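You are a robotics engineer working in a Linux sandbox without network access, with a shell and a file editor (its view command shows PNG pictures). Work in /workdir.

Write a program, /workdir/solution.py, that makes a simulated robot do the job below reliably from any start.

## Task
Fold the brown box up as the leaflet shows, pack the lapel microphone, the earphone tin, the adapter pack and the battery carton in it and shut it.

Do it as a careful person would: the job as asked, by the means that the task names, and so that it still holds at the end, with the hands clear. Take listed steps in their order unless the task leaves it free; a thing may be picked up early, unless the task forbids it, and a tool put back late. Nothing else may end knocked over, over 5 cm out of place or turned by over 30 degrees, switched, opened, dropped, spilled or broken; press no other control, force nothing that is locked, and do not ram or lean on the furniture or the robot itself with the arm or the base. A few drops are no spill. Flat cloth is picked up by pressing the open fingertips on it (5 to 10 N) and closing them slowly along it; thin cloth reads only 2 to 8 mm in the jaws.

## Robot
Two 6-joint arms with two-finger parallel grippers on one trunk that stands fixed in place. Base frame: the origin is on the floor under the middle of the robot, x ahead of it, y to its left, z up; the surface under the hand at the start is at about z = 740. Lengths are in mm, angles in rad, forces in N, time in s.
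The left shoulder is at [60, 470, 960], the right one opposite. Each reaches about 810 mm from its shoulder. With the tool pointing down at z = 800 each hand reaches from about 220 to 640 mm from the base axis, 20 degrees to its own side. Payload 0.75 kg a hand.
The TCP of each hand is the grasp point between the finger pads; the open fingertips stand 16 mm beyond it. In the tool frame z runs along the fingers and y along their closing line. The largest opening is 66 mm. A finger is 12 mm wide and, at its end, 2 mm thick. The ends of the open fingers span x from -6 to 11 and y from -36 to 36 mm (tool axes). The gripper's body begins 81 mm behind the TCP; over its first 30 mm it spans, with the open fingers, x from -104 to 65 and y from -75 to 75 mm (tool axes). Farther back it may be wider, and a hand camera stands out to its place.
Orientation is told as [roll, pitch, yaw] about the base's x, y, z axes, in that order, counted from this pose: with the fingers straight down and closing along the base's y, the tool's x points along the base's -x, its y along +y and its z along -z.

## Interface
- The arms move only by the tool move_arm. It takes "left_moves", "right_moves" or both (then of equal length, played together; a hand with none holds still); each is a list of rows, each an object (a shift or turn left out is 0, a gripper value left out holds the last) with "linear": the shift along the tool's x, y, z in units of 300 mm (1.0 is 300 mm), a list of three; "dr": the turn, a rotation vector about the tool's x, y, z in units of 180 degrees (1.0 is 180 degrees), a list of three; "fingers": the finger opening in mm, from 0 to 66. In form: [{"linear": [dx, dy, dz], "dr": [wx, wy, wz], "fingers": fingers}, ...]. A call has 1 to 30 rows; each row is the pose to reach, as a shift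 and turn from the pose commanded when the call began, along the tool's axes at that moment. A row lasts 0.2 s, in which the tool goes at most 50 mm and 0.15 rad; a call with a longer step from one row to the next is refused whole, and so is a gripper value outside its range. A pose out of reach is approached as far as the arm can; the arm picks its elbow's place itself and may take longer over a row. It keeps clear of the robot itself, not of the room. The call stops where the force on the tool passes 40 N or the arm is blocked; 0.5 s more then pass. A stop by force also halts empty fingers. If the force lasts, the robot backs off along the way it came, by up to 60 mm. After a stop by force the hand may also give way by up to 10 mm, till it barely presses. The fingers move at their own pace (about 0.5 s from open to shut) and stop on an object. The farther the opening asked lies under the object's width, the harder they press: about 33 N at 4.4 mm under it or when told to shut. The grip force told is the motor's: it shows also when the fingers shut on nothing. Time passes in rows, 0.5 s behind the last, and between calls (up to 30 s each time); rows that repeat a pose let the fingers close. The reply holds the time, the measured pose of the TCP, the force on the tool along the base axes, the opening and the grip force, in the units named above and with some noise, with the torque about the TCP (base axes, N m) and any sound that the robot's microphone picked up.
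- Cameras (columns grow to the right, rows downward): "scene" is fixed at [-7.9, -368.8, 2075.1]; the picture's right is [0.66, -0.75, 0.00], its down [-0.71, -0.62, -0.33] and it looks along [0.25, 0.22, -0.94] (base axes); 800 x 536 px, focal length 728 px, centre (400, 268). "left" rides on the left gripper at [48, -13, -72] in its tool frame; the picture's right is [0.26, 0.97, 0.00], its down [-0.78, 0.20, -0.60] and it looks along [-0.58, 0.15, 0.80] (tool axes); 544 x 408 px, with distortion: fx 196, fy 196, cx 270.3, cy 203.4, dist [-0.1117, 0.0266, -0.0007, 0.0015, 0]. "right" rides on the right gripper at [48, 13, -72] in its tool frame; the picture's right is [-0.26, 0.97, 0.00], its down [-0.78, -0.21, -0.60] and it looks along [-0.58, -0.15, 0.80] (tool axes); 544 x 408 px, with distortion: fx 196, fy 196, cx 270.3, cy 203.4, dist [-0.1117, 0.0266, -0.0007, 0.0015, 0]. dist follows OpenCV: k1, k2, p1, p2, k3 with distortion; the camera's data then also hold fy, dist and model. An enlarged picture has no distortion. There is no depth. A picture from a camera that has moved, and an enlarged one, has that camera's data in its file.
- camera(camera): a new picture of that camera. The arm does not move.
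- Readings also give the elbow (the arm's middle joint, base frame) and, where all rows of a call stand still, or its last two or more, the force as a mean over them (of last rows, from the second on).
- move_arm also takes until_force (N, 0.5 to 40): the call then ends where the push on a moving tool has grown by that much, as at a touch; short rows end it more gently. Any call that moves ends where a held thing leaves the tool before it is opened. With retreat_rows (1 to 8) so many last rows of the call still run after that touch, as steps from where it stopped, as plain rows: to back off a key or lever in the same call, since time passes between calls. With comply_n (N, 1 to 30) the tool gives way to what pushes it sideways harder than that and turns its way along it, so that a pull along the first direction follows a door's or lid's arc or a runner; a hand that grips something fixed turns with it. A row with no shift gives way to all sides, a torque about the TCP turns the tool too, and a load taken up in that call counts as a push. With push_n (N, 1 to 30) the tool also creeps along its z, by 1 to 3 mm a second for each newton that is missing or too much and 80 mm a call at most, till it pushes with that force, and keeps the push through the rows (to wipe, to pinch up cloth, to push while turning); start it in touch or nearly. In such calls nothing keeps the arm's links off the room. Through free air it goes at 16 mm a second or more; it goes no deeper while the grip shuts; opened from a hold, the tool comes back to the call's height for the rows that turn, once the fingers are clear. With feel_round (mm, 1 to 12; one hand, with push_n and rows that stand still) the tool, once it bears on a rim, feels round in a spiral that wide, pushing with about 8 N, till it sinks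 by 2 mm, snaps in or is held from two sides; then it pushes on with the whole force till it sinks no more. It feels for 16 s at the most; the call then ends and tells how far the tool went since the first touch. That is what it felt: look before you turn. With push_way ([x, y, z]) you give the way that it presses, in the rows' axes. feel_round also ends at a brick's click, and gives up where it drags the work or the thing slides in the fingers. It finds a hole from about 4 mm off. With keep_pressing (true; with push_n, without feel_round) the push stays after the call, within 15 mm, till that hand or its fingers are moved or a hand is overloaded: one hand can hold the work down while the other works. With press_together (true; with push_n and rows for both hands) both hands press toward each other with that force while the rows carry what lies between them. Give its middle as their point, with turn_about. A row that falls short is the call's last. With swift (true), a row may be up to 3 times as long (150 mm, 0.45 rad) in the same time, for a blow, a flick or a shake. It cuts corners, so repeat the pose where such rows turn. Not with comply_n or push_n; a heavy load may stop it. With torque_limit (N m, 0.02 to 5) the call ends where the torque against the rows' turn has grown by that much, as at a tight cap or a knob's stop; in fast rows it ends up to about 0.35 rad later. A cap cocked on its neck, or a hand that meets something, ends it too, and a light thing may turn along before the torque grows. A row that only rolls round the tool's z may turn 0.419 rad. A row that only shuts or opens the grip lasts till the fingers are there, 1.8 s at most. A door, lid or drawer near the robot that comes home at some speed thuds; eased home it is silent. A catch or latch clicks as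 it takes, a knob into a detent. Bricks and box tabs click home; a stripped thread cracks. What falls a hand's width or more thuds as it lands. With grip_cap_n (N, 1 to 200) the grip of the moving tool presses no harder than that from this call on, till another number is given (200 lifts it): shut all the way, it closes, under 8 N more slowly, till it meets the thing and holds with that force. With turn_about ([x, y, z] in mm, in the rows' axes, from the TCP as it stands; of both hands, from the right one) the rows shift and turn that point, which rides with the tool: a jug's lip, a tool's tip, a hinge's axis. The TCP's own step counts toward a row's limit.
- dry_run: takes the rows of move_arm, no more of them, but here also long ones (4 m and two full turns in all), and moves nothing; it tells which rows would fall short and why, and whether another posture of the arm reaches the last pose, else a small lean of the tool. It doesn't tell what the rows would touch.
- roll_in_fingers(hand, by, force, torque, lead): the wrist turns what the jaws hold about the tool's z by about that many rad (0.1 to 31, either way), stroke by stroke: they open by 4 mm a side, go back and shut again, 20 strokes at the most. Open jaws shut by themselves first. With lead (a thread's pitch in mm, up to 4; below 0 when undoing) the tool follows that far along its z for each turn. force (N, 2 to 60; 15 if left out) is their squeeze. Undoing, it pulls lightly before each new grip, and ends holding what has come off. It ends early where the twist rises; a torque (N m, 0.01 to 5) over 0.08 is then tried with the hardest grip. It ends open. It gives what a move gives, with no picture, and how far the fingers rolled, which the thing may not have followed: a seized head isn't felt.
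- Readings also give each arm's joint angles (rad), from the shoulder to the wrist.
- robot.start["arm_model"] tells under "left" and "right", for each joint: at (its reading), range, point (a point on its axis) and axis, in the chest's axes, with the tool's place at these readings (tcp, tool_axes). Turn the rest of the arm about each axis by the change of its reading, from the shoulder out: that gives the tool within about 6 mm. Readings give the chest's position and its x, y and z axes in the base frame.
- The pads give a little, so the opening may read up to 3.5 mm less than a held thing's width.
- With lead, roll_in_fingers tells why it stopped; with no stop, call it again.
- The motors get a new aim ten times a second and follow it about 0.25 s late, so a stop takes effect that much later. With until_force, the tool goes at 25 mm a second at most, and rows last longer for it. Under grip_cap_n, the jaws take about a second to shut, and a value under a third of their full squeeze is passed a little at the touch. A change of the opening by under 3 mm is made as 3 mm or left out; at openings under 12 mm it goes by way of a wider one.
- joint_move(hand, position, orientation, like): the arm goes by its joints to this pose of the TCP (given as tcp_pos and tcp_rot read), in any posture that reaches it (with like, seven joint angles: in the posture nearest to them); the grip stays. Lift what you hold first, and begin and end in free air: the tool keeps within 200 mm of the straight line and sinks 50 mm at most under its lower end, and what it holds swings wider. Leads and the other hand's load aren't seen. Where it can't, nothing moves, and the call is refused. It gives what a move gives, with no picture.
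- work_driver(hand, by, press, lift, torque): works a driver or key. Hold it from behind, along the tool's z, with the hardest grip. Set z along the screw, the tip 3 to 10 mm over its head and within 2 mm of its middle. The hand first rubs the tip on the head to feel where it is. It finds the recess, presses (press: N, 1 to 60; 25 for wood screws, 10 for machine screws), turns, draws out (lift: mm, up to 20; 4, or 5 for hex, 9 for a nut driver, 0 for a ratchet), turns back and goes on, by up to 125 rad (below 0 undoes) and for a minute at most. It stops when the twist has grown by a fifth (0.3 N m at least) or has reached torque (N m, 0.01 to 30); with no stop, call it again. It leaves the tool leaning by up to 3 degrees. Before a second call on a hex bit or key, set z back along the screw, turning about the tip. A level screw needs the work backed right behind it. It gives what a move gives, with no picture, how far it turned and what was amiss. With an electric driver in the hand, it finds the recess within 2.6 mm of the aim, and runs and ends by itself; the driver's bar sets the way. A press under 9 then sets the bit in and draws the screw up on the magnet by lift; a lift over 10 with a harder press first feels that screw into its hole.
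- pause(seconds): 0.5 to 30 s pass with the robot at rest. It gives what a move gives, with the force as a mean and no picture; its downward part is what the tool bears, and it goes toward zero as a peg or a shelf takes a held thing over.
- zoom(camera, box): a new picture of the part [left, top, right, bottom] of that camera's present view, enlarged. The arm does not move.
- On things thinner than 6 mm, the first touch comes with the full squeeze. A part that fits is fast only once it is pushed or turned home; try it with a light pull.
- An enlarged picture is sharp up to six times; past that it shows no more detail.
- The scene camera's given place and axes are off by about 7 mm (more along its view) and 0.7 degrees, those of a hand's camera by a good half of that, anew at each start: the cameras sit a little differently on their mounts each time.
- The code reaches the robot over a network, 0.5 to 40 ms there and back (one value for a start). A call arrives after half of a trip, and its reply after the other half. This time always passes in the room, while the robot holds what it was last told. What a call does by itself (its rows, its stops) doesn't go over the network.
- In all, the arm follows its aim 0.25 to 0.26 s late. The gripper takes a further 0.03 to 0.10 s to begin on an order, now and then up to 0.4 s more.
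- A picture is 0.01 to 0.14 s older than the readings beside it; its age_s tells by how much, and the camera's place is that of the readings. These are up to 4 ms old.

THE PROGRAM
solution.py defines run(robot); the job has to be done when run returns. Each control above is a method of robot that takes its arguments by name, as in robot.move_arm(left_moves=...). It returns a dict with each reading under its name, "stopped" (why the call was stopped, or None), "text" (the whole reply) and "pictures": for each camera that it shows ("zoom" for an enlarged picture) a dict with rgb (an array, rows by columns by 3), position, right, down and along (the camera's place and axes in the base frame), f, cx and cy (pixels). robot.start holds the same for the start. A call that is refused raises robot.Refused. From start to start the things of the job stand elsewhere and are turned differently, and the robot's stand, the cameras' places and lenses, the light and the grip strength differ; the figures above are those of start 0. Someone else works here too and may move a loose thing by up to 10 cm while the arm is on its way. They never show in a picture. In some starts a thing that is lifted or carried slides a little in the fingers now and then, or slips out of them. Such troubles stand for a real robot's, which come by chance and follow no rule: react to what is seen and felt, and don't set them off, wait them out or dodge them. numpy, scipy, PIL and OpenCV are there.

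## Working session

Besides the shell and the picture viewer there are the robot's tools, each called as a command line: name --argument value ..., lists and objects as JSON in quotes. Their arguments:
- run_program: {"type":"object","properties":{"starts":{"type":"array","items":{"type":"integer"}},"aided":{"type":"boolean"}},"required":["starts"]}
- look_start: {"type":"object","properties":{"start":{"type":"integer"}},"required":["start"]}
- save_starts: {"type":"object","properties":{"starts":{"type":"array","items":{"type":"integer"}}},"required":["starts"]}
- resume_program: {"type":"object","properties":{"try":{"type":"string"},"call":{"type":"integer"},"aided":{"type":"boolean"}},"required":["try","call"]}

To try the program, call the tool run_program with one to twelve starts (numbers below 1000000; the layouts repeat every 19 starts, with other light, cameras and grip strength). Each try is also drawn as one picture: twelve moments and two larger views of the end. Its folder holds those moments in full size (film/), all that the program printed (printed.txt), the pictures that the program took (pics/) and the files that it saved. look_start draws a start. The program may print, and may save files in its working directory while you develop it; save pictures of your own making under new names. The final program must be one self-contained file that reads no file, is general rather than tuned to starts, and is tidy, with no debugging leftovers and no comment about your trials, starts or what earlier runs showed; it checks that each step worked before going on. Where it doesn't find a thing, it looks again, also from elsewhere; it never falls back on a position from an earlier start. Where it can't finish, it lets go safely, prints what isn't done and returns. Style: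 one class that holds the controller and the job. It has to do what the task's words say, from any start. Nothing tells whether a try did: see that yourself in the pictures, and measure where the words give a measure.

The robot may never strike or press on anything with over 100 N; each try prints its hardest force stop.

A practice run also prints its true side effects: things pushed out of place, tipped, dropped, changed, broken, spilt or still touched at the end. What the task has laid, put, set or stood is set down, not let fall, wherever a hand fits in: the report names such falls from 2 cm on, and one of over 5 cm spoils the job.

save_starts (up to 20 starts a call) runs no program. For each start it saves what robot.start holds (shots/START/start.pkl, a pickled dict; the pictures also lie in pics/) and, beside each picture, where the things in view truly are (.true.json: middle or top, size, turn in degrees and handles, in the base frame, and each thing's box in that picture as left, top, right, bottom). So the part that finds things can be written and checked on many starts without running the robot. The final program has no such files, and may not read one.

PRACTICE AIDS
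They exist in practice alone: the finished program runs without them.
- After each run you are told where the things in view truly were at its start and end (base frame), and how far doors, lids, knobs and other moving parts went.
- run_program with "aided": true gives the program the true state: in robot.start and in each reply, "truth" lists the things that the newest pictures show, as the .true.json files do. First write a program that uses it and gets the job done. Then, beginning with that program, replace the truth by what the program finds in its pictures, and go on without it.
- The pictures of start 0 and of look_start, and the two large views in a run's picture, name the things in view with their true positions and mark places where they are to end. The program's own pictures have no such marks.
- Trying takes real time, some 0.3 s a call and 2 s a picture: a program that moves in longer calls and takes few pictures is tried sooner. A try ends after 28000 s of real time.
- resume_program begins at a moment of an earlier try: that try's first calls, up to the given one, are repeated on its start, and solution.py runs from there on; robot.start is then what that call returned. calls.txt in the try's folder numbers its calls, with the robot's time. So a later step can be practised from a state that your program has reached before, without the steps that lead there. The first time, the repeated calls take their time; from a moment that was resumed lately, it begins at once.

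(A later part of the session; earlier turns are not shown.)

run_program --starts '[159,164,165,166,167,168,169,170,171,172]' --aided true

```text
start 159: the program ran to its end; ended at 1322 s after 745 calls; force stops 0; side effects: none; picture: runs/081_start159/film.png
truly, at the start (base frame, mm): brown box middle [424.0, 43.0, 741.0], turned 14.0 degrees; lapel microphone middle [542.0, -299.0, 754.0], turned -96.0 degrees; brown box inside top [423.0, 45.0, 743.0], turned 14.0 degrees; earphone tin middle [462.0, -286.0, 754.0], turned -99.0 degrees; adapter pack middle [388.0, -274.0, 754.0], turned -102.0 degrees; battery carton middle [322.0, -263.0, 753.0], turned -95.0 degrees; brown box left side middle [306.0, 15.0, 741.0], turned to 0.0 degrees (shut 90.0, open 0.0); brown box left front ear middle [334.0, -99.0, 741.0], turned to -0.0 degrees (shut 90.0, open 0.0); brown box left back ear middle [279.0, 127.0, 741.0], turned to 0.0 degrees (shut 90.0, open 0.0); brown box front wall middle [451.0, -70.0, 741.0], turned to -0.0 degrees (shut 90.0, open 0.0); brown box wall top middle [458.0, -97.0, 741.0], turned to -0.0 degrees (shut 90.0, open 0.0); brown box back wall middle [396.0, 156.0, 741.0], turned to -0.0 degrees (shut 90.0, open 0.0); brown box inner wall middle [464.0, -123.0, 741.0], turned to 0.0 degrees (shut 90.0, open 0.0); goods tray middle [435.0, -282.0, 745.0], turned -99.0 degrees; brown box left lid wing middle [261.0, 241.0, 741.0], turned to 0.0 degrees (shut 90.0, open 0.0); brown box right side middle [541.0, 72.0, 741.0], turned to 0.0 degrees (shut 90.0, open 0.0)
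truly, at the end (base frame, mm): brown box middle [434.0, -51.0, 741.0], turned 0.0 degrees; lapel microphone middle [470.0, -79.0, 753.0], turned -90.0 degrees; brown box inside top [434.0, -50.0, 743.0], turned 0.0 degrees; goods tray middle [435.0, -282.0, 745.0], turned -99.0 degrees
truly, parts that move: brown box left side turns from 90 (shut) to 0 (open) degrees: 0 at the start, 0 to 158.1 on the way, 90.6 at the end; brown box left front ear turns from 90 (shut) to 0 (open) degrees: -0 at the start, -69.4 to 144.5 on the way, 89.6 at the end; brown box left back ear turns from 90 (shut) to 0 (open) degrees: 0 at the start, -69.4 to 147.9 on the way, 89.5 at the end; brown box front wall turns from 90 (shut) to 0 (open) degrees: -0 at the start, -0.2 to 91.2 on the way, 89.5 at the end; brown box wall top turns from 90 (shut) to 0 (open) degrees: -0 at the start, -0 to 98.1 on the way, 84.6 at the end; brown box back wall turns from 90 (shut) to 0 (open) degrees: -0 at the start, -0.5 to 90.5 on the way, 87.5 at the end; brown box inner wall turns from 90 (shut) to 0 (open) degrees: 0 at the start, -0.2 to 109.9 on the way, 95.9 at the end; brown box left lid wing turns from 90 (shut) to 0 (open) degrees: 0 at the start, 0 to 151.7 on the way, 90.2 at the end

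start 164: the program ran to its end; ended at 1253 s after 720 calls; force stops 0; side effects: none; picture: runs/081_start164/film.png
truly, at the start (base frame, mm): brown box middle [471.0, 11.0, 741.0], turned 7.0 degrees; lapel microphone middle [641.0, -275.0, 754.0], turned -93.0 degrees; brown box inside top [471.0, 12.0, 743.0], turned 7.0 degrees; earphone tin middle [560.0, -267.0, 754.0], turned -96.0 degrees; adapter pack middle [486.0, -259.0, 754.0], turned -99.0 degrees; battery carton middle [419.0, -253.0, 753.0], turned -92.0 degrees; goods tray middle [533.0, -264.0, 745.0], turned -96.0 degrees; brown box left side middle [351.0, -3.0, 741.0], turned to -0.0 degrees (shut 90.0, open 0.0); brown box left back ear middle [337.0, 112.0, 741.0], turned to 0.0 degrees (shut 90.0, open 0.0); brown box inner wall middle [491.0, -160.0, 741.0], turned to 0.0 degrees (shut 90.0, open 0.0); brown box left front ear middle [364.0, -120.0, 741.0], turned to -0.0 degrees (shut 90.0, open 0.0); brown box wall top middle [488.0, -132.0, 741.0], turned to -0.0 degrees (shut 90.0, open 0.0); brown box back wall middle [458.0, 126.0, 741.0], turned to -0.0 degrees (shut 90.0, open 0.0); brown box front wall middle [484.0, -105.0, 741.0], turned to -0.0 degrees (shut 90.0, open 0.0); brown box left lid wing middle [334.0, 227.0, 741.0], turned to 0.0 degrees (shut 90.0, open 0.0); brown box lid middle [445.0, 236.0, 741.0], turned to -0.0 degrees (shut 90.0, open 0.0)
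truly, at the end (base frame, mm): brown box middle [435.0, -53.0, 741.0], turned 1.0 degrees; lapel microphone middle [469.0, -81.0, 753.0], turned -89.0 degrees; brown box inside top [435.0, -52.0, 743.0], turned 1.0 degrees; goods tray middle [533.0, -264.0, 745.0], turned -96.0 degrees
truly, parts that move: brown box left side turns from 90 (shut) to 0 (open) degrees: -0 at the start, -0 to 152.1 on the way, 89.9 at the end; brown box left back ear turns from 90 (shut) to 0 (open) degrees: 0 at the start, -50.2 to 147.5 on the way, 89.4 at the end; brown box inner wall turns from 90 (shut) to 0 (open) degrees: 0 at the start, -0.1 to 109 on the way, 97.8 at the end; brown box left front ear turns from 90 (shut) to 0 (open) degrees: -0 at the start, -50.2 to 145.2 on the way, 89.6 at the end; brown box wall top turns from 90 (shut) to 0 (open) degrees: -0 at the start, -0 to 98.1 on the way, 81.3 at the end; brown box back wall turns from 90 (shut) to 0 (open) degrees: -0 at the start, -0.3 to 90.5 on the way, 87.5 at the end; brown box front wall turns from 90 (shut) to 0 (open) degrees: -0 at the start, -0.2 to 90.6 on the way, 89.5 at the end; brown box left lid wing turns from 90 (shut) to 0 (open) degrees: 0 at the start, -0.4 to 150.6 on the way, 89.5 at the end

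start 165: the program ran to its end; ended at 1235 s after 697 calls; force stops 0; side effects: none; picture: runs/081_start165/film.png
truly, at the start (base frame, mm): brown box middle [376.0, 34.0, 741.0], turned -8.0 degrees; lapel microphone middle [494.0, -279.0, 754.0], turned -89.0 degrees; brown box inside top [376.0, 35.0, 743.0], turned -8.0 degrees; earphone tin middle [413.0, -276.0, 754.0], turned -92.0 degrees; adapter pack middle [339.0, -274.0, 754.0], turned -95.0 degrees; battery carton middle [272.0, -271.0, 753.0], turned -88.0 degrees; brown box front wall middle [359.0, -81.0, 741.0], turned to -0.0 degrees (shut 90.0, open 0.0); brown box left side middle [256.0, 51.0, 741.0], turned to 0.0 degrees (shut 90.0, open 0.0); brown box wall top middle [355.0, -109.0, 741.0], turned to -0.0 degrees (shut 90.0, open 0.0); brown box left front ear middle [239.0, -65.0, 741.0], turned to -0.0 degrees (shut 90.0, open 0.0); brown box inner wall middle [351.0, -136.0, 741.0], turned to 0.0 degrees (shut 90.0, open 0.0); brown box right side middle [495.0, 17.0, 741.0], turned to 0.0 degrees (shut 90.0, open 0.0); brown box back wall middle [392.0, 149.0, 741.0], turned to -0.0 degrees (shut 90.0, open 0.0); brown box right front ear middle [479.0, -100.0, 741.0], turned to -0.0 degrees (shut 90.0, open 0.0); brown box left back ear middle [272.0, 166.0, 741.0], turned to 0.0 degrees (shut 90.0, open 0.0); brown box right back ear middle [512.0, 131.0, 741.0], turned to 0.0 degrees (shut 90.0, open 0.0)
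truly, at the end (base frame, mm): brown box middle [432.0, -48.0, 741.0], turned 0.0 degrees; brown box inside top [432.0, -46.0, 743.0], turned 0.0 degrees; goods tray middle [387.0, -275.0, 745.0], turned -92.0 degrees
truly, parts that move: brown box front wall turns from 90 (shut) to 0 (open) degrees: -0 at the start, -0.3 to 90.7 on the way, 89.5 at the end; brown box left side turns from 90 (shut) to 0 (open) degrees: 0 at the start, 0 to 158.5 on the way, 89.2 at the end; brown box wall top turns from 90 (shut) to 0 (open) degrees: -0 at the start, -0 to 98.4 on the way, 81.1 at the end; brown box left front ear turns from 90 (shut) to 0 (open) degrees: -0 at the start, -71 to 146.6 on the way, 89.6 at the end; brown box inner wall turns from 90 (shut) to 0 (open) degrees: 0 at the start, -0.4 to 109.3 on the way, 98 at the end; brown box right side turns from 90 (shut) to 0 (open) degrees: 0 at the start, 0 to 156.1 on the way, 89.9 at the end; brown box back wall turns from 90 (shut) to 0 (open) degrees: -0 at the start, -0.6 to 90.5 on the way, 87.5 at the end; brown box right front ear turns from 90 (shut) to 0 (open) degrees: -0 at the start, -63.3 to 146.6 on the way, 89.6 at the end

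start 166: the program ran to its end; ended at 1298 s after 742 calls; force stops 0; side effects: none; picture: runs/081_start166/film.png
truly, at the start (base frame, mm): brown box middle [427.0, 28.0, 741.0], turned -6.0 degrees; lapel microphone middle [560.0, -266.0, 754.0], turned -80.0 degrees; brown box inside top [427.0, 30.0, 743.0], turned -6.0 degrees; earphone tin middle [480.0, -276.0, 754.0], turned -83.0 degrees; adapter pack middle [405.0, -284.0, 754.0], turned -86.0 degrees; battery carton middle [339.0, -292.0, 753.0], turned -79.0 degrees; brown box left side middle [307.0, 42.0, 741.0], turned to 0.0 degrees (shut 90.0, open 0.0); brown box left front ear middle [294.0, -75.0, 741.0], turned to -0.0 degrees (shut 90.0, open 0.0); brown box left back ear middle [320.0, 157.0, 741.0], turned to 0.0 degrees (shut 90.0, open 0.0); brown box front wall middle [414.0, -87.0, 741.0], turned to -0.0 degrees (shut 90.0, open 0.0); brown box wall top middle [411.0, -115.0, 741.0], turned to -0.0 degrees (shut 90.0, open 0.0); brown box inner wall middle [408.0, -142.0, 741.0], turned to 0.0 degrees (shut 90.0, open 0.0); brown box back wall middle [440.0, 144.0, 741.0], turned to -0.0 degrees (shut 90.0, open 0.0); goods tray middle [453.0, -279.0, 745.0], turned -83.0 degrees; brown box right side middle [548.0, 14.0, 741.0], turned to 0.0 degrees (shut 90.0, open 0.0); brown box left lid wing middle [343.0, 270.0, 741.0], turned to 0.0 degrees (shut 90.0, open 0.0)
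truly, at the end (base frame, mm): brown box middle [429.0, -59.0, 741.0], turned 2.0 degrees; lapel microphone middle [466.0, -84.0, 753.0], turned -88.0 degrees; brown box inside top [429.0, -57.0, 743.0], turned 2.0 degrees; goods tray middle [453.0, -279.0, 745.0], turned -83.0 degrees
truly, parts that move: brown box left side turns from 90 (shut) to 0 (open) degrees: 0 at the start, 0 to 155.8 on the way, 89.9 at the end; brown box left front ear turns from 90 (shut) to 0 (open) degrees: -0 at the start, -62.3 to 144.3 on the way, 89.6 at the end; brown box left back ear turns from 90 (shut) to 0 (open) degrees: 0 at the start, -62.3 to 145.7 on the way, 89.4 at the end; brown box front wall turns from 90 (shut) to 0 (open) degrees: -0 at the start, -0.2 to 90.6 on the way, 89.5 at the end; brown box wall top turns from 90 (shut) to 0 (open) degrees: -0 at the start, -0 to 98.1 on the way, 80.6 at the end; brown box inner wall turns from 90 (shut) to 0 (open) degrees: 0 at the start, -0.3 to 108.7 on the way, 98.5 at the end; brown box back wall turns from 90 (shut) to 0 (open) degrees: -0 at the start, -0.8 to 90.5 on the way, 87.5 at the end; brown box right side turns from 90 (shut) to 0 (open) degrees: 0 at the start, 0 to 155.4 on the way, 90 at the end

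start 167: the program ran to its end; ended at 880 s after 502 calls; force stops 0; side effects: none; picture: runs/081_start167/film.png
truly, at the start (base frame, mm): brown box middle [466.0, 5.0, 741.0], turned 2.0 degrees; lapel microphone middle [535.0, -276.0, 754.0], turned -93.0 degrees; brown box inside top [466.0, 7.0, 743.0], turned 2.0 degrees; earphone tin middle [454.0, -267.0, 754.0], turned -96.0 degrees; adapter pack middle [380.0, -260.0, 754.0], turned -99.0 degrees; battery carton middle [313.0, -253.0, 753.0], turned -92.0 degrees; brown box left side middle [345.0, 2.0, 741.0], turned to 0.0 degrees (shut 90.0, open 0.0); goods tray middle [427.0, -265.0, 745.0], turned -96.0 degrees; brown box left back ear middle [342.0, 117.0, 741.0], turned to 0.0 degrees (shut 90.0, open 0.0); brown box left front ear middle [348.0, -116.0, 741.0], turned to -0.0 degrees (shut 90.0, open 0.0); brown box inner wall middle [470.0, -167.0, 741.0], turned to 0.0 degrees (shut 90.0, open 0.0); brown box wall top middle [470.0, -139.0, 741.0], turned to -0.0 degrees (shut 90.0, open 0.0); brown box back wall middle [463.0, 121.0, 741.0], turned to -0.0 degrees (shut 90.0, open 0.0); brown box front wall middle [469.0, -111.0, 741.0], turned to -0.0 degrees (shut 90.0, open 0.0); brown box left lid wing middle [348.0, 232.0, 741.0], turned to 0.0 degrees (shut 90.0, open 0.0); brown box lid middle [460.0, 232.0, 741.0], turned to 0.0 degrees (shut 90.0, open 0.0)
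truly, at the end (base frame, mm): brown box middle [424.0, 85.0, 741.0], turned 4.0 degrees; brown box inside top [424.0, 86.0, 743.0], turned 4.0 degrees; earphone tin middle [454.0, -267.0, 754.0], turned -96.0 degrees; adapter pack middle [380.0, -260.0, 754.0], turned -99.0 degrees; battery carton middle [313.0, -253.0, 753.0], turned -92.0 degrees; brown box lid flap middle [401.0, 418.0, 742.0], turned to 0.2 degrees (shut 90.0, open 0.0); brown box left lid wing middle [297.0, 307.0, 742.0], turned to 0.3 degrees (shut 90.0, open 0.0); brown box lid middle [408.0, 311.0, 741.0], turned to -0.0 degrees (shut 90.0, open 0.0); goods tray middle [427.0, -265.0, 745.0], turned -96.0 degrees; brown box right lid wing middle [519.0, 322.0, 742.0], turned to 0.2 degrees (shut 90.0, open 0.0); brown box left back ear middle [341.0, 178.0, 771.0], turned to 66.7 degrees (shut 90.0, open 0.0); brown box back wall middle [416.0, 201.0, 741.0], turned to -0.0 degrees (shut 90.0, open 0.0)
truly, parts that move: brown box left side turns from 90 (shut) to 0 (open) degrees: 0 at the start, 0 to 158.8 on the way, 78.4 at the end; brown box left back ear turns from 90 (shut) to 0 (open) degrees: 0 at the start, -72 to 118.3 on the way, 66.7 at the end; brown box left front ear turns from 90 (shut) to 0 (open) degrees: -0 at the start, -72 to 149.9 on the way, 88.6 at the end; brown box inner wall turns from 90 (shut) to 0 (open) degrees: 0 at the start, 0 to 0 on the way, -0 at the end; brown box wall top turns from 90 (shut) to 0 (open) degrees: -0 at the start, -0 to 0.3 on the way, 0.2 at the end; brown box back wall turns from 90 (shut) to 0 (open) degrees: -0 at the start, -0 to 0.2 on the way, -0 at the end; brown box front wall turns from 90 (shut) to 0 (open) degrees: -0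 at the start, -0.1 to 0.3 on the way, 0.3 at the end; brown box left lid wing turns from 90 (shut) to 0 (open) degrees: 0 at the start, 0 to 0.4 on the way, 0.3 at the end

start 168: the program ran to its end; ended at 1296 s after 723 calls; force stops 0; side effects: none; picture: runs/081_start168/film.png
truly, at the start (base frame, mm): brown box middle [407.0, -3.0, 741.0], turned 0.0 degrees; lapel microphone middle [562.0, -301.0, 754.0], turned -80.0 degrees; brown box inside top [407.0, -1.0, 743.0], turned 0.0 degrees; earphone tin middle [481.0, -311.0, 754.0], turned -83.0 degrees; adapter pack middle [407.0, -321.0, 754.0], turned -86.0 degrees; battery carton middle [341.0, -329.0, 753.0], turned -79.0 degrees; brown box left side middle [286.0, -4.0, 741.0], turned to 0.0 degrees (shut 90.0, open 0.0); brown box left front ear middle [287.0, -121.0, 741.0], turned to -0.0 degrees (shut 90.0, open 0.0); brown box left back ear middle [285.0, 112.0, 741.0], turned to 0.0 degrees (shut 90.0, open 0.0); brown box front wall middle [408.0, -119.0, 741.0], turned to -0.0 degrees (shut 90.0, open 0.0); goods tray middle [455.0, -314.0, 745.0], turned -83.0 degrees; brown box wall top middle [408.0, -147.0, 741.0], turned to -0.0 degrees (shut 90.0, open 0.0); brown box back wall middle [406.0, 113.0, 741.0], turned to -0.0 degrees (shut 90.0, open 0.0); brown box inner wall middle [408.0, -174.0, 741.0], turned to 0.0 degrees (shut 90.0, open 0.0); brown box left lid wing middle [294.0, 227.0, 741.0], turned to 0.0 degrees (shut 90.0, open 0.0); brown box right side middle [528.0, -2.0, 741.0], turned to 0.0 degrees (shut 90.0, open 0.0)
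truly, at the end (base frame, mm): brown box middle [431.0, -50.0, 741.0], turned 1.0 degrees; lapel microphone middle [465.0, -76.0, 753.0], turned -88.0 degrees; brown box inside top [431.0, -48.0, 743.0], turned 1.0 degrees; goods tray middle [455.0, -314.0, 745.0], turned -83.0 degrees
truly, parts that move: brown box left side turns from 90 (shut) to 0 (open) degrees: 0 at the start, 0 to 158.6 on the way, 89 at the end; brown box left front ear turns from 90 (shut) to 0 (open) degrees: -0 at the start, -71 to 143.5 on the way, 89.6 at the end; brown box left back ear turns from 90 (shut) to 0 (open) degrees: 0 at the start, -71 to 149.9 on the way, 89.5 at the end; brown box front wall turns from 90 (shut) to 0 (open) degrees: -0 at the start, -0.3 to 90.6 on the way, 89.5 at the end; brown box wall top turns from 90 (shut) to 0 (open) degrees: -0 at the start, -0 to 97.8 on the way, 80.5 at the end; brown box back wall turns from 90 (shut) to 0 (open) degrees: -0 at the start, -0.4 to 90.5 on the way, 87.5 at the end; brown box inner wall turns from 90 (shut) to 0 (open) degrees: 0 at the start, -0.4 to 110.1 on the way, 98.5 at the end; brown box left lid wing turns from 90 (shut) to 0 (open) degrees: 0 at the start, 0 to 151.8 on the way, 90.2 at the end

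start 169: the program ran to its end; ended at 1310 s after 740 calls; force stops 0; side effects: none; picture: runs/081_start169/film.png
truly, at the start (base frame, mm): brown box middle [439.0, 42.0, 741.0], turned -3.0 degrees; lapel microphone middle [587.0, -248.0, 754.0], turned -80.0 degrees; brown box inside top [439.0, 44.0, 743.0], turned -3.0 degrees; earphone tin middle [507.0, -257.0, 754.0], turned -83.0 degrees; adapter pack middle [432.0, -266.0, 754.0], turned -86.0 degrees; battery carton middle [366.0, -273.0, 753.0], turned -79.0 degrees; goods tray middle [480.0, -260.0, 745.0], turned -83.0 degrees; brown box left side middle [318.0, 49.0, 741.0], turned to 0.0 degrees (shut 90.0, open 0.0); brown box left back ear middle [324.0, 164.0, 741.0], turned to 0.0 degrees (shut 90.0, open 0.0); brown box left front ear middle [312.0, -69.0, 741.0], turned to -0.0 degrees (shut 90.0, open 0.0); brown box back wall middle [445.0, 158.0, 741.0], turned to -0.0 degrees (shut 90.0, open 0.0); brown box front wall middle [433.0, -74.0, 741.0], turned to -0.0 degrees (shut 90.0, open 0.0); brown box wall top middle [431.0, -102.0, 741.0], turned to -0.0 degrees (shut 90.0, open 0.0); brown box inner wall middle [430.0, -129.0, 741.0], turned to 0.0 degrees (shut 90.0, open 0.0); brown box left lid wing middle [339.0, 278.0, 741.0], turned to 0.0 degrees (shut 90.0, open 0.0); brown box lid middle [450.0, 269.0, 741.0], turned to 0.0 degrees (shut 90.0, open 0.0)
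truly, at the end (base frame, mm): brown box middle [431.0, -43.0, 741.0], turned 2.0 degrees; lapel microphone middle [467.0, -71.0, 753.0], turned -88.0 degrees; brown box inside top [431.0, -42.0, 743.0], turned 2.0 degrees; goods tray middle [480.0, -260.0, 745.0], turned -83.0 degrees
truly, parts that move: brown box left side turns from 90 (shut) to 0 (open) degrees: 0 at the start, 0 to 158.4 on the way, 89.3 at the end; brown box left back ear turns from 90 (shut) to 0 (open) degrees: 0 at the start, -70.4 to 147.3 on the way, 89.4 at the end; brown box left front ear turns from 90 (shut) to 0 (open) degrees: -0 at the start, -70.5 to 145.1 on the way, 89.6 at the end; brown box back wall turns from 90 (shut) to 0 (open) degrees: -0 at the start, -0.1 to 90.5 on the way, 87.5 at the end; brown box front wall turns from 90 (shut) to 0 (open) degrees: -0 at the start, -0.3 to 90.7 on the way, 89.5 at the end; brown box wall top turns from 90 (shut) to 0 (open) degrees: -0 at the start, -0.5 to 98.4 on the way, 82.6 at the end; brown box inner wall turns from 90 (shut) to 0 (open) degrees: 0 at the start, -0.3 to 99.8 on the way, 97 at the end; brown box left lid wing turns from 90 (shut) to 0 (open) degrees: 0 at the start, 0 to 152.2 on the way, 90.5 at the end

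start 170: the program ran to its end; ended at 1517 s after 850 calls; force stops 0; side effects: none; picture: runs/081_start170/film.png
truly, at the start (base frame, mm): brown box middle [449.0, 56.0, 741.0], turned -4.0 degrees; lapel microphone middle [535.0, -300.0, 754.0], turned -100.0 degrees; brown box inside top [449.0, 58.0, 743.0], turned -4.0 degrees; earphone tin middle [456.0, -282.0, 754.0], turned -103.0 degrees; adapter pack middle [383.0, -265.0, 754.0], turned -106.0 degrees; battery carton middle [318.0, -250.0, 753.0], turned -99.0 degrees; goods tray middle [430.0, -276.0, 745.0], turned -103.0 degrees; brown box left side middle [328.0, 64.0, 741.0], turned to 0.0 degrees (shut 90.0, open 0.0); brown box left front ear middle [321.0, -53.0, 741.0], turned to -0.0 degrees (shut 90.0, open 0.0); brown box inner wall middle [438.0, -115.0, 741.0], turned to 0.0 degrees (shut 90.0, open 0.0); brown box wall top middle [440.0, -88.0, 741.0], turned to -0.0 degrees (shut 90.0, open 0.0); brown box left back ear middle [336.0, 179.0, 741.0], turned to 0.0 degrees (shut 90.0, open 0.0); brown box front wall middle [442.0, -60.0, 741.0], turned to -0.0 degrees (shut 90.0, open 0.0); brown box back wall middle [457.0, 172.0, 741.0], turned to -0.0 degrees (shut 90.0, open 0.0); brown box right front ear middle [563.0, -69.0, 741.0], turned to -0.0 degrees (shut 90.0, open 0.0); brown box left lid wing middle [353.0, 293.0, 741.0], turned to 0.0 degrees (shut 90.0, open 0.0)
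truly, at the end (base frame, mm): brown box middle [428.0, -59.0, 741.0], turned 1.0 degrees; brown box inside top [428.0, -58.0, 743.0], turned 1.0 degrees; goods tray middle [430.0, -276.0, 745.0], turned -103.0 degrees
truly, parts that move: brown box left side turns from 90 (shut) to 0 (open) degrees: 0 at the start, 0 to 157.4 on the way, 89.2 at the end; brown box left front ear turns from 90 (shut) to 0 (open) degrees: -0 at the start, -67.3 to 145.4 on the way, 89.6 at the end; brown box inner wall turns from 90 (shut) to 0 (open) degrees: 0 at the start, -0.3 to 99.5 on the way, 97.5 at the end; brown box wall top turns from 90 (shut) to 0 (open) degrees: -0 at the start, -0 to 98 on the way, 81.6 at the end; brown box left back ear turns from 90 (shut) to 0 (open) degrees: 0 at the start, -67.3 to 146.4 on the way, 89.4 at the end; brown box front wall turns from 90 (shut) to 0 (open) degrees: -0 at the start, -0.2 to 90.6 on the way, 89.5 at the end; brown box back wall turns from 90 (shut) to 0 (open) degrees: -0 at the start, -0.1 to 90.5 on the way, 87.5 at the end; brown box right front ear turns from 90 (shut) to 0 (open) degrees: -0 at the start, -56 to 145.1 on the way, 89.6 at the end

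start 171: the program ran to its end; ended at 847 s after 492 calls; force stops 1, the hardest at 44 N; side effects: none; picture: runs/081_start171/film.png
truly, at the start (base frame, mm): brown box middle [398.0, -14.0, 741.0], turned 16.0 degrees; lapel microphone middle [486.0, -363.0, 754.0], turned -101.0 degrees; brown box inside top [397.0, -13.0, 743.0], turned 16.0 degrees; earphone tin middle [407.0, -343.0, 754.0], turned -104.0 degrees; adapter pack middle [335.0, -324.0, 754.0], turned -107.0 degrees; battery carton middle [270.0, -308.0, 753.0], turned -100.0 degrees; brown box left side middle [281.0, -47.0, 741.0], turned to 0.0 degrees (shut 90.0, open 0.0); brown box left back ear middle [250.0, 64.0, 741.0], turned to 0.0 degrees (shut 90.0, open 0.0); brown box left front ear middle [313.0, -160.0, 741.0], turned to -0.0 degrees (shut 90.0, open 0.0); brown box back wall middle [366.0, 98.0, 741.0], turned to -0.0 degrees (shut 90.0, open 0.0); brown box front wall middle [429.0, -126.0, 741.0], turned to -0.0 degrees (shut 90.0, open 0.0); brown box wall top middle [437.0, -153.0, 741.0], turned to -0.0 degrees (shut 90.0, open 0.0); brown box inner wall middle [444.0, -179.0, 741.0], turned to 0.0 degrees (shut 90.0, open 0.0); brown box left lid wing middle [228.0, 178.0, 741.0], turned to 0.0 degrees (shut 90.0, open 0.0); brown box right side middle [514.0, 19.0, 741.0], turned to 0.0 degrees (shut 90.0, open 0.0); brown box lid middle [336.0, 205.0, 741.0], turned to 0.0 degrees (shut 90.0, open 0.0)
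truly, at the end (base frame, mm): brown box middle [438.0, 106.0, 741.0], turned 10.0 degrees; lapel microphone middle [486.0, -363.0, 754.0], turned -101.0 degrees; brown box inside top [437.0, 107.0, 743.0], turned 10.0 degrees; earphone tin middle [407.0, -343.0, 754.0], turned -104.0 degrees; adapter pack middle [335.0, -324.0, 754.0], turned -107.0 degrees; battery carton middle [270.0, -308.0, 753.0], turned -100.0 degrees; brown box lid flap middle [382.0, 435.0, 742.0], turned to 0.2 degrees (shut 90.0, open 0.0); goods tray middle [381.0, -336.0, 745.0], turned -104.0 degrees; brown box left lid wing middle [290.0, 314.0, 742.0], turned to 0.3 degrees (shut 90.0, open 0.0); brown box lid middle [400.0, 330.0, 742.0], turned to -0.1 degrees (shut 90.0, open 0.0); brown box right lid wing middle [509.0, 351.0, 742.0], turned to 0.3 degrees (shut 90.0, open 0.0); brown box left back ear middle [309.0, 196.0, 766.0], turned to -33.6 degrees (shut 90.0, open 0.0); brown box back wall middle [418.0, 220.0, 742.0], turned to 0.1 degrees (shut 90.0, open 0.0); brown box right back ear middle [528.0, 237.0, 763.0], turned to -19.0 degrees (shut 90.0, open 0.0)
truly, parts that move: brown box left side turns from 90 (shut) to 0 (open) degrees: 0 at the start, 0 to 156.7 on the way, 90.4 at the end; brown box left back ear turns from 90 (shut) to 0 (open) degrees: 0 at the start, -65.1 to 0.1 on the way, -33.6 at the end; brown box left front ear turns from 90 (shut) to 0 (open) degrees: -0 at the start, -65.2 to 144.1 on the way, 85.5 at the end; brown box back wall turns from 90 (shut) to 0 (open) degrees: -0 at the start, -0 to 0.9 on the way, 0.1 at the end; brown box front wall turns from 90 (shut) to 0 (open) degrees: -0 at the start, -0.1 to 0.1 on the way, 0.1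 at the end; brown box wall top turns from 90 (shut) to 0 (open) degrees: -0 at the start, -0 to 0.6 on the way, 0.5 at the end; brown box inner wall turns from 90 (shut) to 0 (open) degrees: 0 at the start, 0 to 0 on the way, -0 at the end; brown box left lid wing turns from 90 (shut) to 0 (open) degrees: 0 at the start, 0 to 0.3 on the way, 0.3 at the end

start 172: the program ran to its end; ended at 1460 s after 825 calls; force stops 0; side effects: none; picture: runs/081_start172/film.png
truly, at the start (base frame, mm): brown box middle [440.0, 44.0, 741.0], turned -10.0 degrees; lapel microphone middle [540.0, -281.0, 754.0], turned -82.0 degrees; brown box inside top [440.0, 45.0, 743.0], turned -10.0 degrees; earphone tin middle [459.0, -288.0, 754.0], turned -85.0 degrees; adapter pack middle [384.0, -295.0, 754.0], turned -88.0 degrees; battery carton middle [318.0, -302.0, 753.0], turned -81.0 degrees; brown box left front ear middle [301.0, -52.0, 741.0], turned to -0.0 degrees (shut 90.0, open 0.0); brown box left side middle [321.0, 64.0, 741.0], turned to 0.0 degrees (shut 90.0, open 0.0); brown box front wall middle [420.0, -71.0, 741.0], turned to -0.0 degrees (shut 90.0, open 0.0); brown box wall top middle [416.0, -99.0, 741.0], turned to -0.0 degrees (shut 90.0, open 0.0); brown box inner wall middle [411.0, -126.0, 741.0], turned to 0.0 degrees (shut 90.0, open 0.0); goods tray middle [432.0, -291.0, 745.0], turned -85.0 degrees; brown box left back ear middle [340.0, 178.0, 741.0], turned to 0.0 degrees (shut 90.0, open 0.0); brown box back wall middle [460.0, 158.0, 741.0], turned to -0.0 degrees (shut 90.0, open 0.0); brown box right front ear middle [539.0, -93.0, 741.0], turned to -0.0 degrees (shut 90.0, open 0.0); brown box right side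 middle [559.0, 23.0, 741.0], turned to 0.0 degrees (shut 90.0, open 0.0)
truly, at the end (base frame, mm): brown box middle [427.0, -55.0, 741.0], turned 0.0 degrees; brown box inside top [427.0, -53.0, 743.0], turned 0.0 degrees; goods tray middle [433.0, -290.0, 745.0], turned -85.0 degrees
truly, parts that move: brown box left front ear turns from 90 (shut) to 0 (open) degrees: -0 at the start, -69.4 to 145.4 on the way, 89.6 at the end; brown box left side turns from 90 (shut) to 0 (open) degrees: 0 at the start, 0 to 158 on the way, 89.5 at the end; brown box front wall turns from 90 (shut) to 0 (open) degrees: -0 at the start, -0.2 to 90.7 on the way, 89.5 at the end; brown box wall top turns from 90 (shut) to 0 (open) degrees: -0 at the start, -0 to 98.2 on the way, 81 at the end; brown box inner wall turns from 90 (shut) to 0 (open) degrees: 0 at the start, -0.2 to 109.3 on the way, 98.1 at the end; brown box left back ear turns from 90 (shut) to 0 (open) degrees: 0 at the start, -69.4 to 148.5 on the way, 89.4 at the end; brown box back wall turns from 90 (shut) to 0 (open) degrees: -0 at the start, -0.1 to 90.5 on the way, 87.5 at the end; brown box right front ear turns from 90 (shut) to 0 (open) degrees: -0 at the start, -40 to 144.3 on the way, 89.6 at the end
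```

```bash
cd /workdir && ./outs.sh 10 b 2>&1 | head -150
```

```text
== runs/081_start159
    cal rms 0.76  box [421.21  41.49 740.  ] 13.52
  shut 693 -> 431 -52 -0.2 {back wall: 88, lid: 96, flap: 87} TRUE {wall top: 85}
    The box is folded, packed and shut.
  steps 27 slides 2
== runs/081_start164
    cal rms 2.13  box [465.52  13.99 740.  ] 7.22
  shut 666 -> 430 -49 1.6 {back wall: 89, lid: 95, flap: 87} 
    The box is folded, packed and shut.
  steps 26 slides 2
== runs/081_start165
    cal rms 0.73  box [378.03  28.88 740.  ] -8.38
  shut 645 -> 433 -51 0.0 {back wall: 88, lid: 97, flap: 87} 
    The box is folded, packed and shut.
  steps 25 slides 1
== runs/081_start166
    cal rms 0.61  box [424.9   29.19 740.  ] -6.73
  fold_wing_far 486 -> 430 -53 1.3 {far wing: 70} TRUE {xy: [-0.0, 3.0]}
  shut 692 -> 427 -57 1.5 {back wall: 86, lid: 98, flap: 87} TRUE {lid: 94, near back ear: 89}
    The box is folded, packed and shut.
  steps 27 slides 2
== runs/081_start167
    cal rms 0.91  box [469.05   0.68 740.  ] 1.29
  slide 40 -> 436 90 0.4  TRUE {xy: [0.0, 4.0]}
  prise_side_near_14 65 -> 437 92 0.4 {near side: 16} TRUE {xy: [1.0, 6.0]}
  prise_side_far_14 92 -> 436 92 6.2 {near side: 10, far side: 16} TRUE {near side: 16, far side: 12, xy: [8.0, 7.0]}
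  slide 119 -> 434 90 1.0  TRUE {near side: 16, far side: 12, xy: [7.0, 7.0]}
  fold_side_near 138 -> 440 91 -0.9 {near side: 85, near front ear: -38, near back ear: -40} TRUE {near side: 94, far side: 12, xy: [8.0, 7.0]}
  fold_side_near 171 -> 439 92 -1.4 {near side: 81, near back ear: -37} TRUE {near side: 95, far side: 12, xy: [7.0, 7.0]}
      check 203 6 1.1
  fold_side_near 201 -> 437 92 -2.2  TRUE {near side: 95, far side: 12, xy: [4.0, 6.0]}
  fold_side_near 227 -> 440 94 -2.2  TRUE {near side: 95, far side: 12, xy: [5.0, 7.0]}
  fold_side_far 254 -> 431 95 -2.2 {far side: 91, far front ear: -38, far back ear: -38} TRUE {near back ear: -41, near side: 95, far back ear: -12, far front ear: -13, xy: [-3.0, 5.0]}
  turn_ear_in_near_front 288 -> 432 95 -2.2 {near front ear: 86} TRUE {near back ear: -41, near side: 88, far back ear: -12, far front ear: -13, xy: [-2.0, 5.0]}
  turn_ear_in_far_front 314 -> 432 94 -2.2 {far front ear: 87} TRUE {near back ear: -41, near side: 88, far back ear: -12, far side: 85, xy: [-3.0, 5.0]}
      check 349 14 3.7
    Backing off: the box has moved
  turn_ear_in_near_back 337 -> 456 96 -3.3 {near side: 103} TRUE {near back ear: 59, near side: 84, far back ear: -12, far side: 85, xy: [12.0, 10.0]}
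      check 361 11 2.5
    Backing off: the box has moved
  slide 358 -> 455 94 -3.6  TRUE {near back ear: 59, near side: 84, far back ear: -12, far side: 85, xy: [11.0, 8.0]}
      check 375 10 2.3
    Backing off: the box has moved
  slide 372 -> 450 94 -4.8  TRUE {near back ear: 59, near side: 84, far back ear: -12, xy: [6.0, 8.0]}
  slide 386 -> 434 92 1.4 {near side: 110} TRUE {near back ear: 58, near side: 84, far back ear: -12, xy: [11.0, 9.0]}
      check 407 10 2.5
    Backing off: the box has moved
  turn_ear_in_near_back 405 -> 434 92 1.2  TRUE {near back ear: 58, near side: 84, far back ear: -12, xy: [10.0, 9.0]}
      check 418 10 2.3
    Backing off: the box has moved
  turn_ear_in_near_back 416 -> 430 92 0.5  TRUE {near back ear: 58, near side: 84, far back ear: -12, xy: [7.0, 8.0]}
      check 429 7 1.5
      check 433 6 1.5
      check 439 6 1.5
  turn_ear_in_near_back 427 -> 417 83 1.9 {near back ear: 86} TRUE {near back ear: 67, near side: 78, far back ear: -12, xy: [-9.0, 5.0]}
      check 452 8 1.5
    Backing off: the box has moved
  turn_ear_in_far_back 450 -> 417 82 1.9  TRUE {near back ear: 67, near side: 78, far back ear: -12, xy: [-9.0, 4.0]}
      check 463 8 1.5
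    Backing off: the box has moved
  turn_ear_in_far_back 461 -> 417 83 1.9  TRUE {near back ear: 67, near side: 78, far back ear: -12, xy: [-9.0, 5.0]}
      check 474 8 1.7
    Backing off: the box has moved
  turn_ear_in_far_back 472 -> 417 83 1.9  TRUE {near back ear: 67, near side: 78, far back ear: -12, xy: [-9.0, 4.0]}
      check 485 8 1.5
    Backing off: the box has moved
  turn_ear_in_far_back 483 -> 417 81 1.9  TRUE {near back ear: 67, near side: 78, far back ear: -12, xy: [-9.0, 2.0]}
    FAILED 494 Traceback (most recent call last):
      File "solution.py", line 1884, in job
        stages[0][0]()
        ~~~~~~~~~~~~^^
      File "solution.py", line 1836, in fold_tray
        self.until(lambda: angle[ear] > 75, partial(self.turn_ear_in, end, which), "folding the " + ear)
        ~~~~~~~~~~^^^^^^^^^^^^^^^^^^^^^^^^^^^^^^^^^^^^^^^^^^^^^^^^^^^^^^^^^^^^^^^^^^^^^^^^^^^^^^^^^^^^^^
      File "solution.py", line 1761, in until
        raise GiveUp(f"{what} didnt work")
    <run_path>.GiveUp: folding the far back ear didnt work
    Stopped: folding the far back ear didnt work. Not done: folding the sides, the ears and the front wall; raising the back wall; folding the lids wings and flap
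  steps 22 slides 5
== runs/081_start168
    cal rms 0.66  box [406.83  -6.93 740.  ] -0.17
     find 648 battery carton hand 1.77 [-36.  47.] -179
      study battery carton 0.94 0.87 [[1.0, -0.01, 0.0, -35.23], [0.01, 1.0, 0.0, 47.1], [0.0, 0.0, 1.0, 12.5]]
     find 661 battery carton hand 1.75 [-36.  47.] -1
      study battery carton 0.93 0.88 [[1.0, -0.01, 0.0, -35.1], [0.01, 1.0, 0.0, 46.96], [0.0, 0.0, 1.0, 12.5]]
  shut 668 -> 430 -53 0.2 {back wall: 87, lid: 97, flap: 87} 
    The box is folded, packed and shut.
  steps 25 slides 1
== runs/081_start169
    cal rms 6.34  box [436.08  41.31 740.  ] -3.14
     find 590 earphone tin hand 0.04 [  68. -213.] 12 (TRUE, [64.0, -217.0, 14.0], 0)
     find 611 adapter pack scene 1.72 [ -24. -223.] 6 (TRUE, [-10.0, -223.0, 14.0], 0)
     find 615 adapter pack hand 0.16 [  -7. -217.] 1 (TRUE, [-10.0, -223.0, 14.0], 0)
      study adapter pack 0.52 0.47 [[1.0, -0.01, 0.0, -8.13], [0.01, 1.0, 0.0, -220.2], [0.0, 0.0, 1.0, 13.5]]
    Backing off: the jaws have missed the adapter pack
  fetch_adapter_pack 642 -> 430 -44 2.2  
  shut 689 -> 428 -43 2.2 {back wall: 89, lid: 96, flap: 87} 
    The box is folded, packed and shut.
  steps 27 slides 2
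== runs/081_start170
    cal rms 0.62  box [448.04  61.37 740.  ] -3.37
  prise_side_far_14 83 -> 432 93 4.1  misfit 0.03 TRUE {far side: 11}
  fold_wing_far 487 -> 432 -58 0.8 {near back ear: 80, far wing: 70} TRUE {near back ear: 86, xy: [1.0, -3.0]}
  fold_wing_far 509 -> 431 -56 0.8 {far wing: 88} TRUE {near back ear: 86, xy: [0.0, -3.0]}
     find 598 lapel microphone scene None (TRUE, [99.0, -245.0, 14.0], 0)
     find 600 lapel microphone hand 0.21 [ 104. -245.] 168 (TRUE, [99.0, -245.0, 14.0], 0)
      study lapel microphone 0.42 0.17 [[-0.98, -0.19, 0.0, 101.92], [0.19, -0.98, 0.0, -244.42], [0.0, 0.0, 1.0, 14.0]]
     find 627 lapel microphone scene 1.89 [ 34. -28.] -1
      study lapel microphone 0.25 0.21 [[1.0, 0.01, 0.0, 35.08], [-0.01, 1.0, 0.0, -26.67], [0.0, 0.0, 1.0, 14.0]]
     find 637 earphone tin scene 2.92 [-168.    1.] 78 (TRUE, [20.0, -226.0, 14.0], 0)
     find 640 earphone tin hand 1.9 [-164.  -96.] -172
     find 642 earphone tin hand 2.25 [-115. -187.] 172 (TRUE, [20.0, -226.0, 14.0], 0)
     find 645 earphone tin hand 2.23 [ -40. -144.] 76 (TRUE, [20.0, -226.0, 14.0], 0)
      study earphone tin 5.49 5.15 [[-0.99, 0.1, 0.0, -163.14], [-0.1, -0.99, 0.0, -96.4], [0.0, 0.0, 1.0, 13.5]]
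     find 649 earphone tin hand 1.83 [  26. -301.] 28
      study earphone tin 0.22 0.17 [[0.02, -1.0, 0.0, 23.3], [1.0, 0.02, 0.0, -224.48], [0.0, 0.0, 1.0, 13.5]]
     find 680 adapter pack scene None (TRUE, [-53.0, -208.0, 14.0], 0)
      study adapter pack 0.75 0.74 [[-0.96, -0.3, 0.0, -50.85], [0.3, -0.96, 0.0, -207.44], [0.0, 0.0, 1.0, 13.5]]
     find 707 adapter pack scene 2.19 [-36. -31.] -2
     find 709 adapter pack hand 1.76 [-24. -30.] 157 (TRUE, [-35.0, -30.0, 13.0], 0)
     find 714 adapter pack hand 1.18 [-42. -31.] -1 (TRUE, [-35.0, -30.0, 13.0], 0)
      study adapter pack 1.19 1.15 [[1.0, 0.01, 0.0, -34.03], [-0.01, 1.0, 0.0, -29.88], [0.0, 0.0, 1.0, 13.5]]
     find 717 battery carton scene None (TRUE, [-117.0, -192.0, 13.0], 0)
     find 719 battery carton hand None (TRUE, [-117.0, -192.0, 13.0], 0)
      study battery carton 0.44 0.25 [[-0.98, -0.19, 0.0, -116.07], [0.19, -0.98, 0.0, -191.58], [0.0, 0.0, 1.0, 12.5]]
    Backing off: the jaws have missed the battery carton
     find 747 battery carton scene None (TRUE, [-68.0, -211.0, 13.0], 0)
      study battery carton 0.23 0.22 [[-0.95, -0.3, 0.0, -65.56], [0.3, -0.95, 0.0, -210.43], [0.0, 0.0, 1.0, 12.5]]
  fetch_battery_carton 755 -> 431 -51 1.2  
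     find 777 lapel microphone scene 1.82 [ 34. -27.] -1
      study lapel microphone 0.22 0.17 [[1.0, 0.01, 0.0, 35.01], [-0.01, 1.0, 0.0, -26.42], [0.0, 0.0, 1.0, 14.0]]
     find 788 adapter pack scene 2.33 [-27.  -4.] -9 (TRUE, [-35.0, -30.0, 13.0], 0)
      study adapter pack 0.62 0.59 [[1.0, 0.01, 0.0, -34.55], [-0.01, 1.0, 0.0, -29.44], [0.0, 0.0, 1.0, 13.5]]
  shut 798 -> 428 -54 2.4 {back wall: 88, lid: 91, flap: 88} TRUE {near back ear: 89}
    The box is folded, packed and shut.
  steps 28 slides 2
== runs/081_start171
    cal rms 0.8 f box [401.81 -12.08 740.  ] 15.97
  prise_side_near_14 69 -> 432 86 -0.3 {near side: 16} TRUE {xy: [-3.0, -2.0]}
      check 155 6 0.0
      check 188 5 0.0
  fold_side_far 182 -> 427 83 6.1 {far side: 92, far front ear: -38, far back ear: -38} TRUE {near back ear: -34, far back ear: -27, far front ear: -31, xy: [-1.0, -10.0]}
      check 218 11 1.0
    Backing off: the box has moved
  slide 216 -> 427 83 6.1  TRUE {near back ear: -34, near side: 92, far back ear: -27, far front ear: -31, xy: [-1.0, -10.0]}
      check 231 11 1.1
    Backing off: the box has moved
  slide 229 -> 427 85 6.2  TRUE {near back ear: -34, far back ear: -27, far front ear: -31, xy: [-0.0, -8.0]}
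      check 245 9 0.8
    Backing off: the box has moved
```

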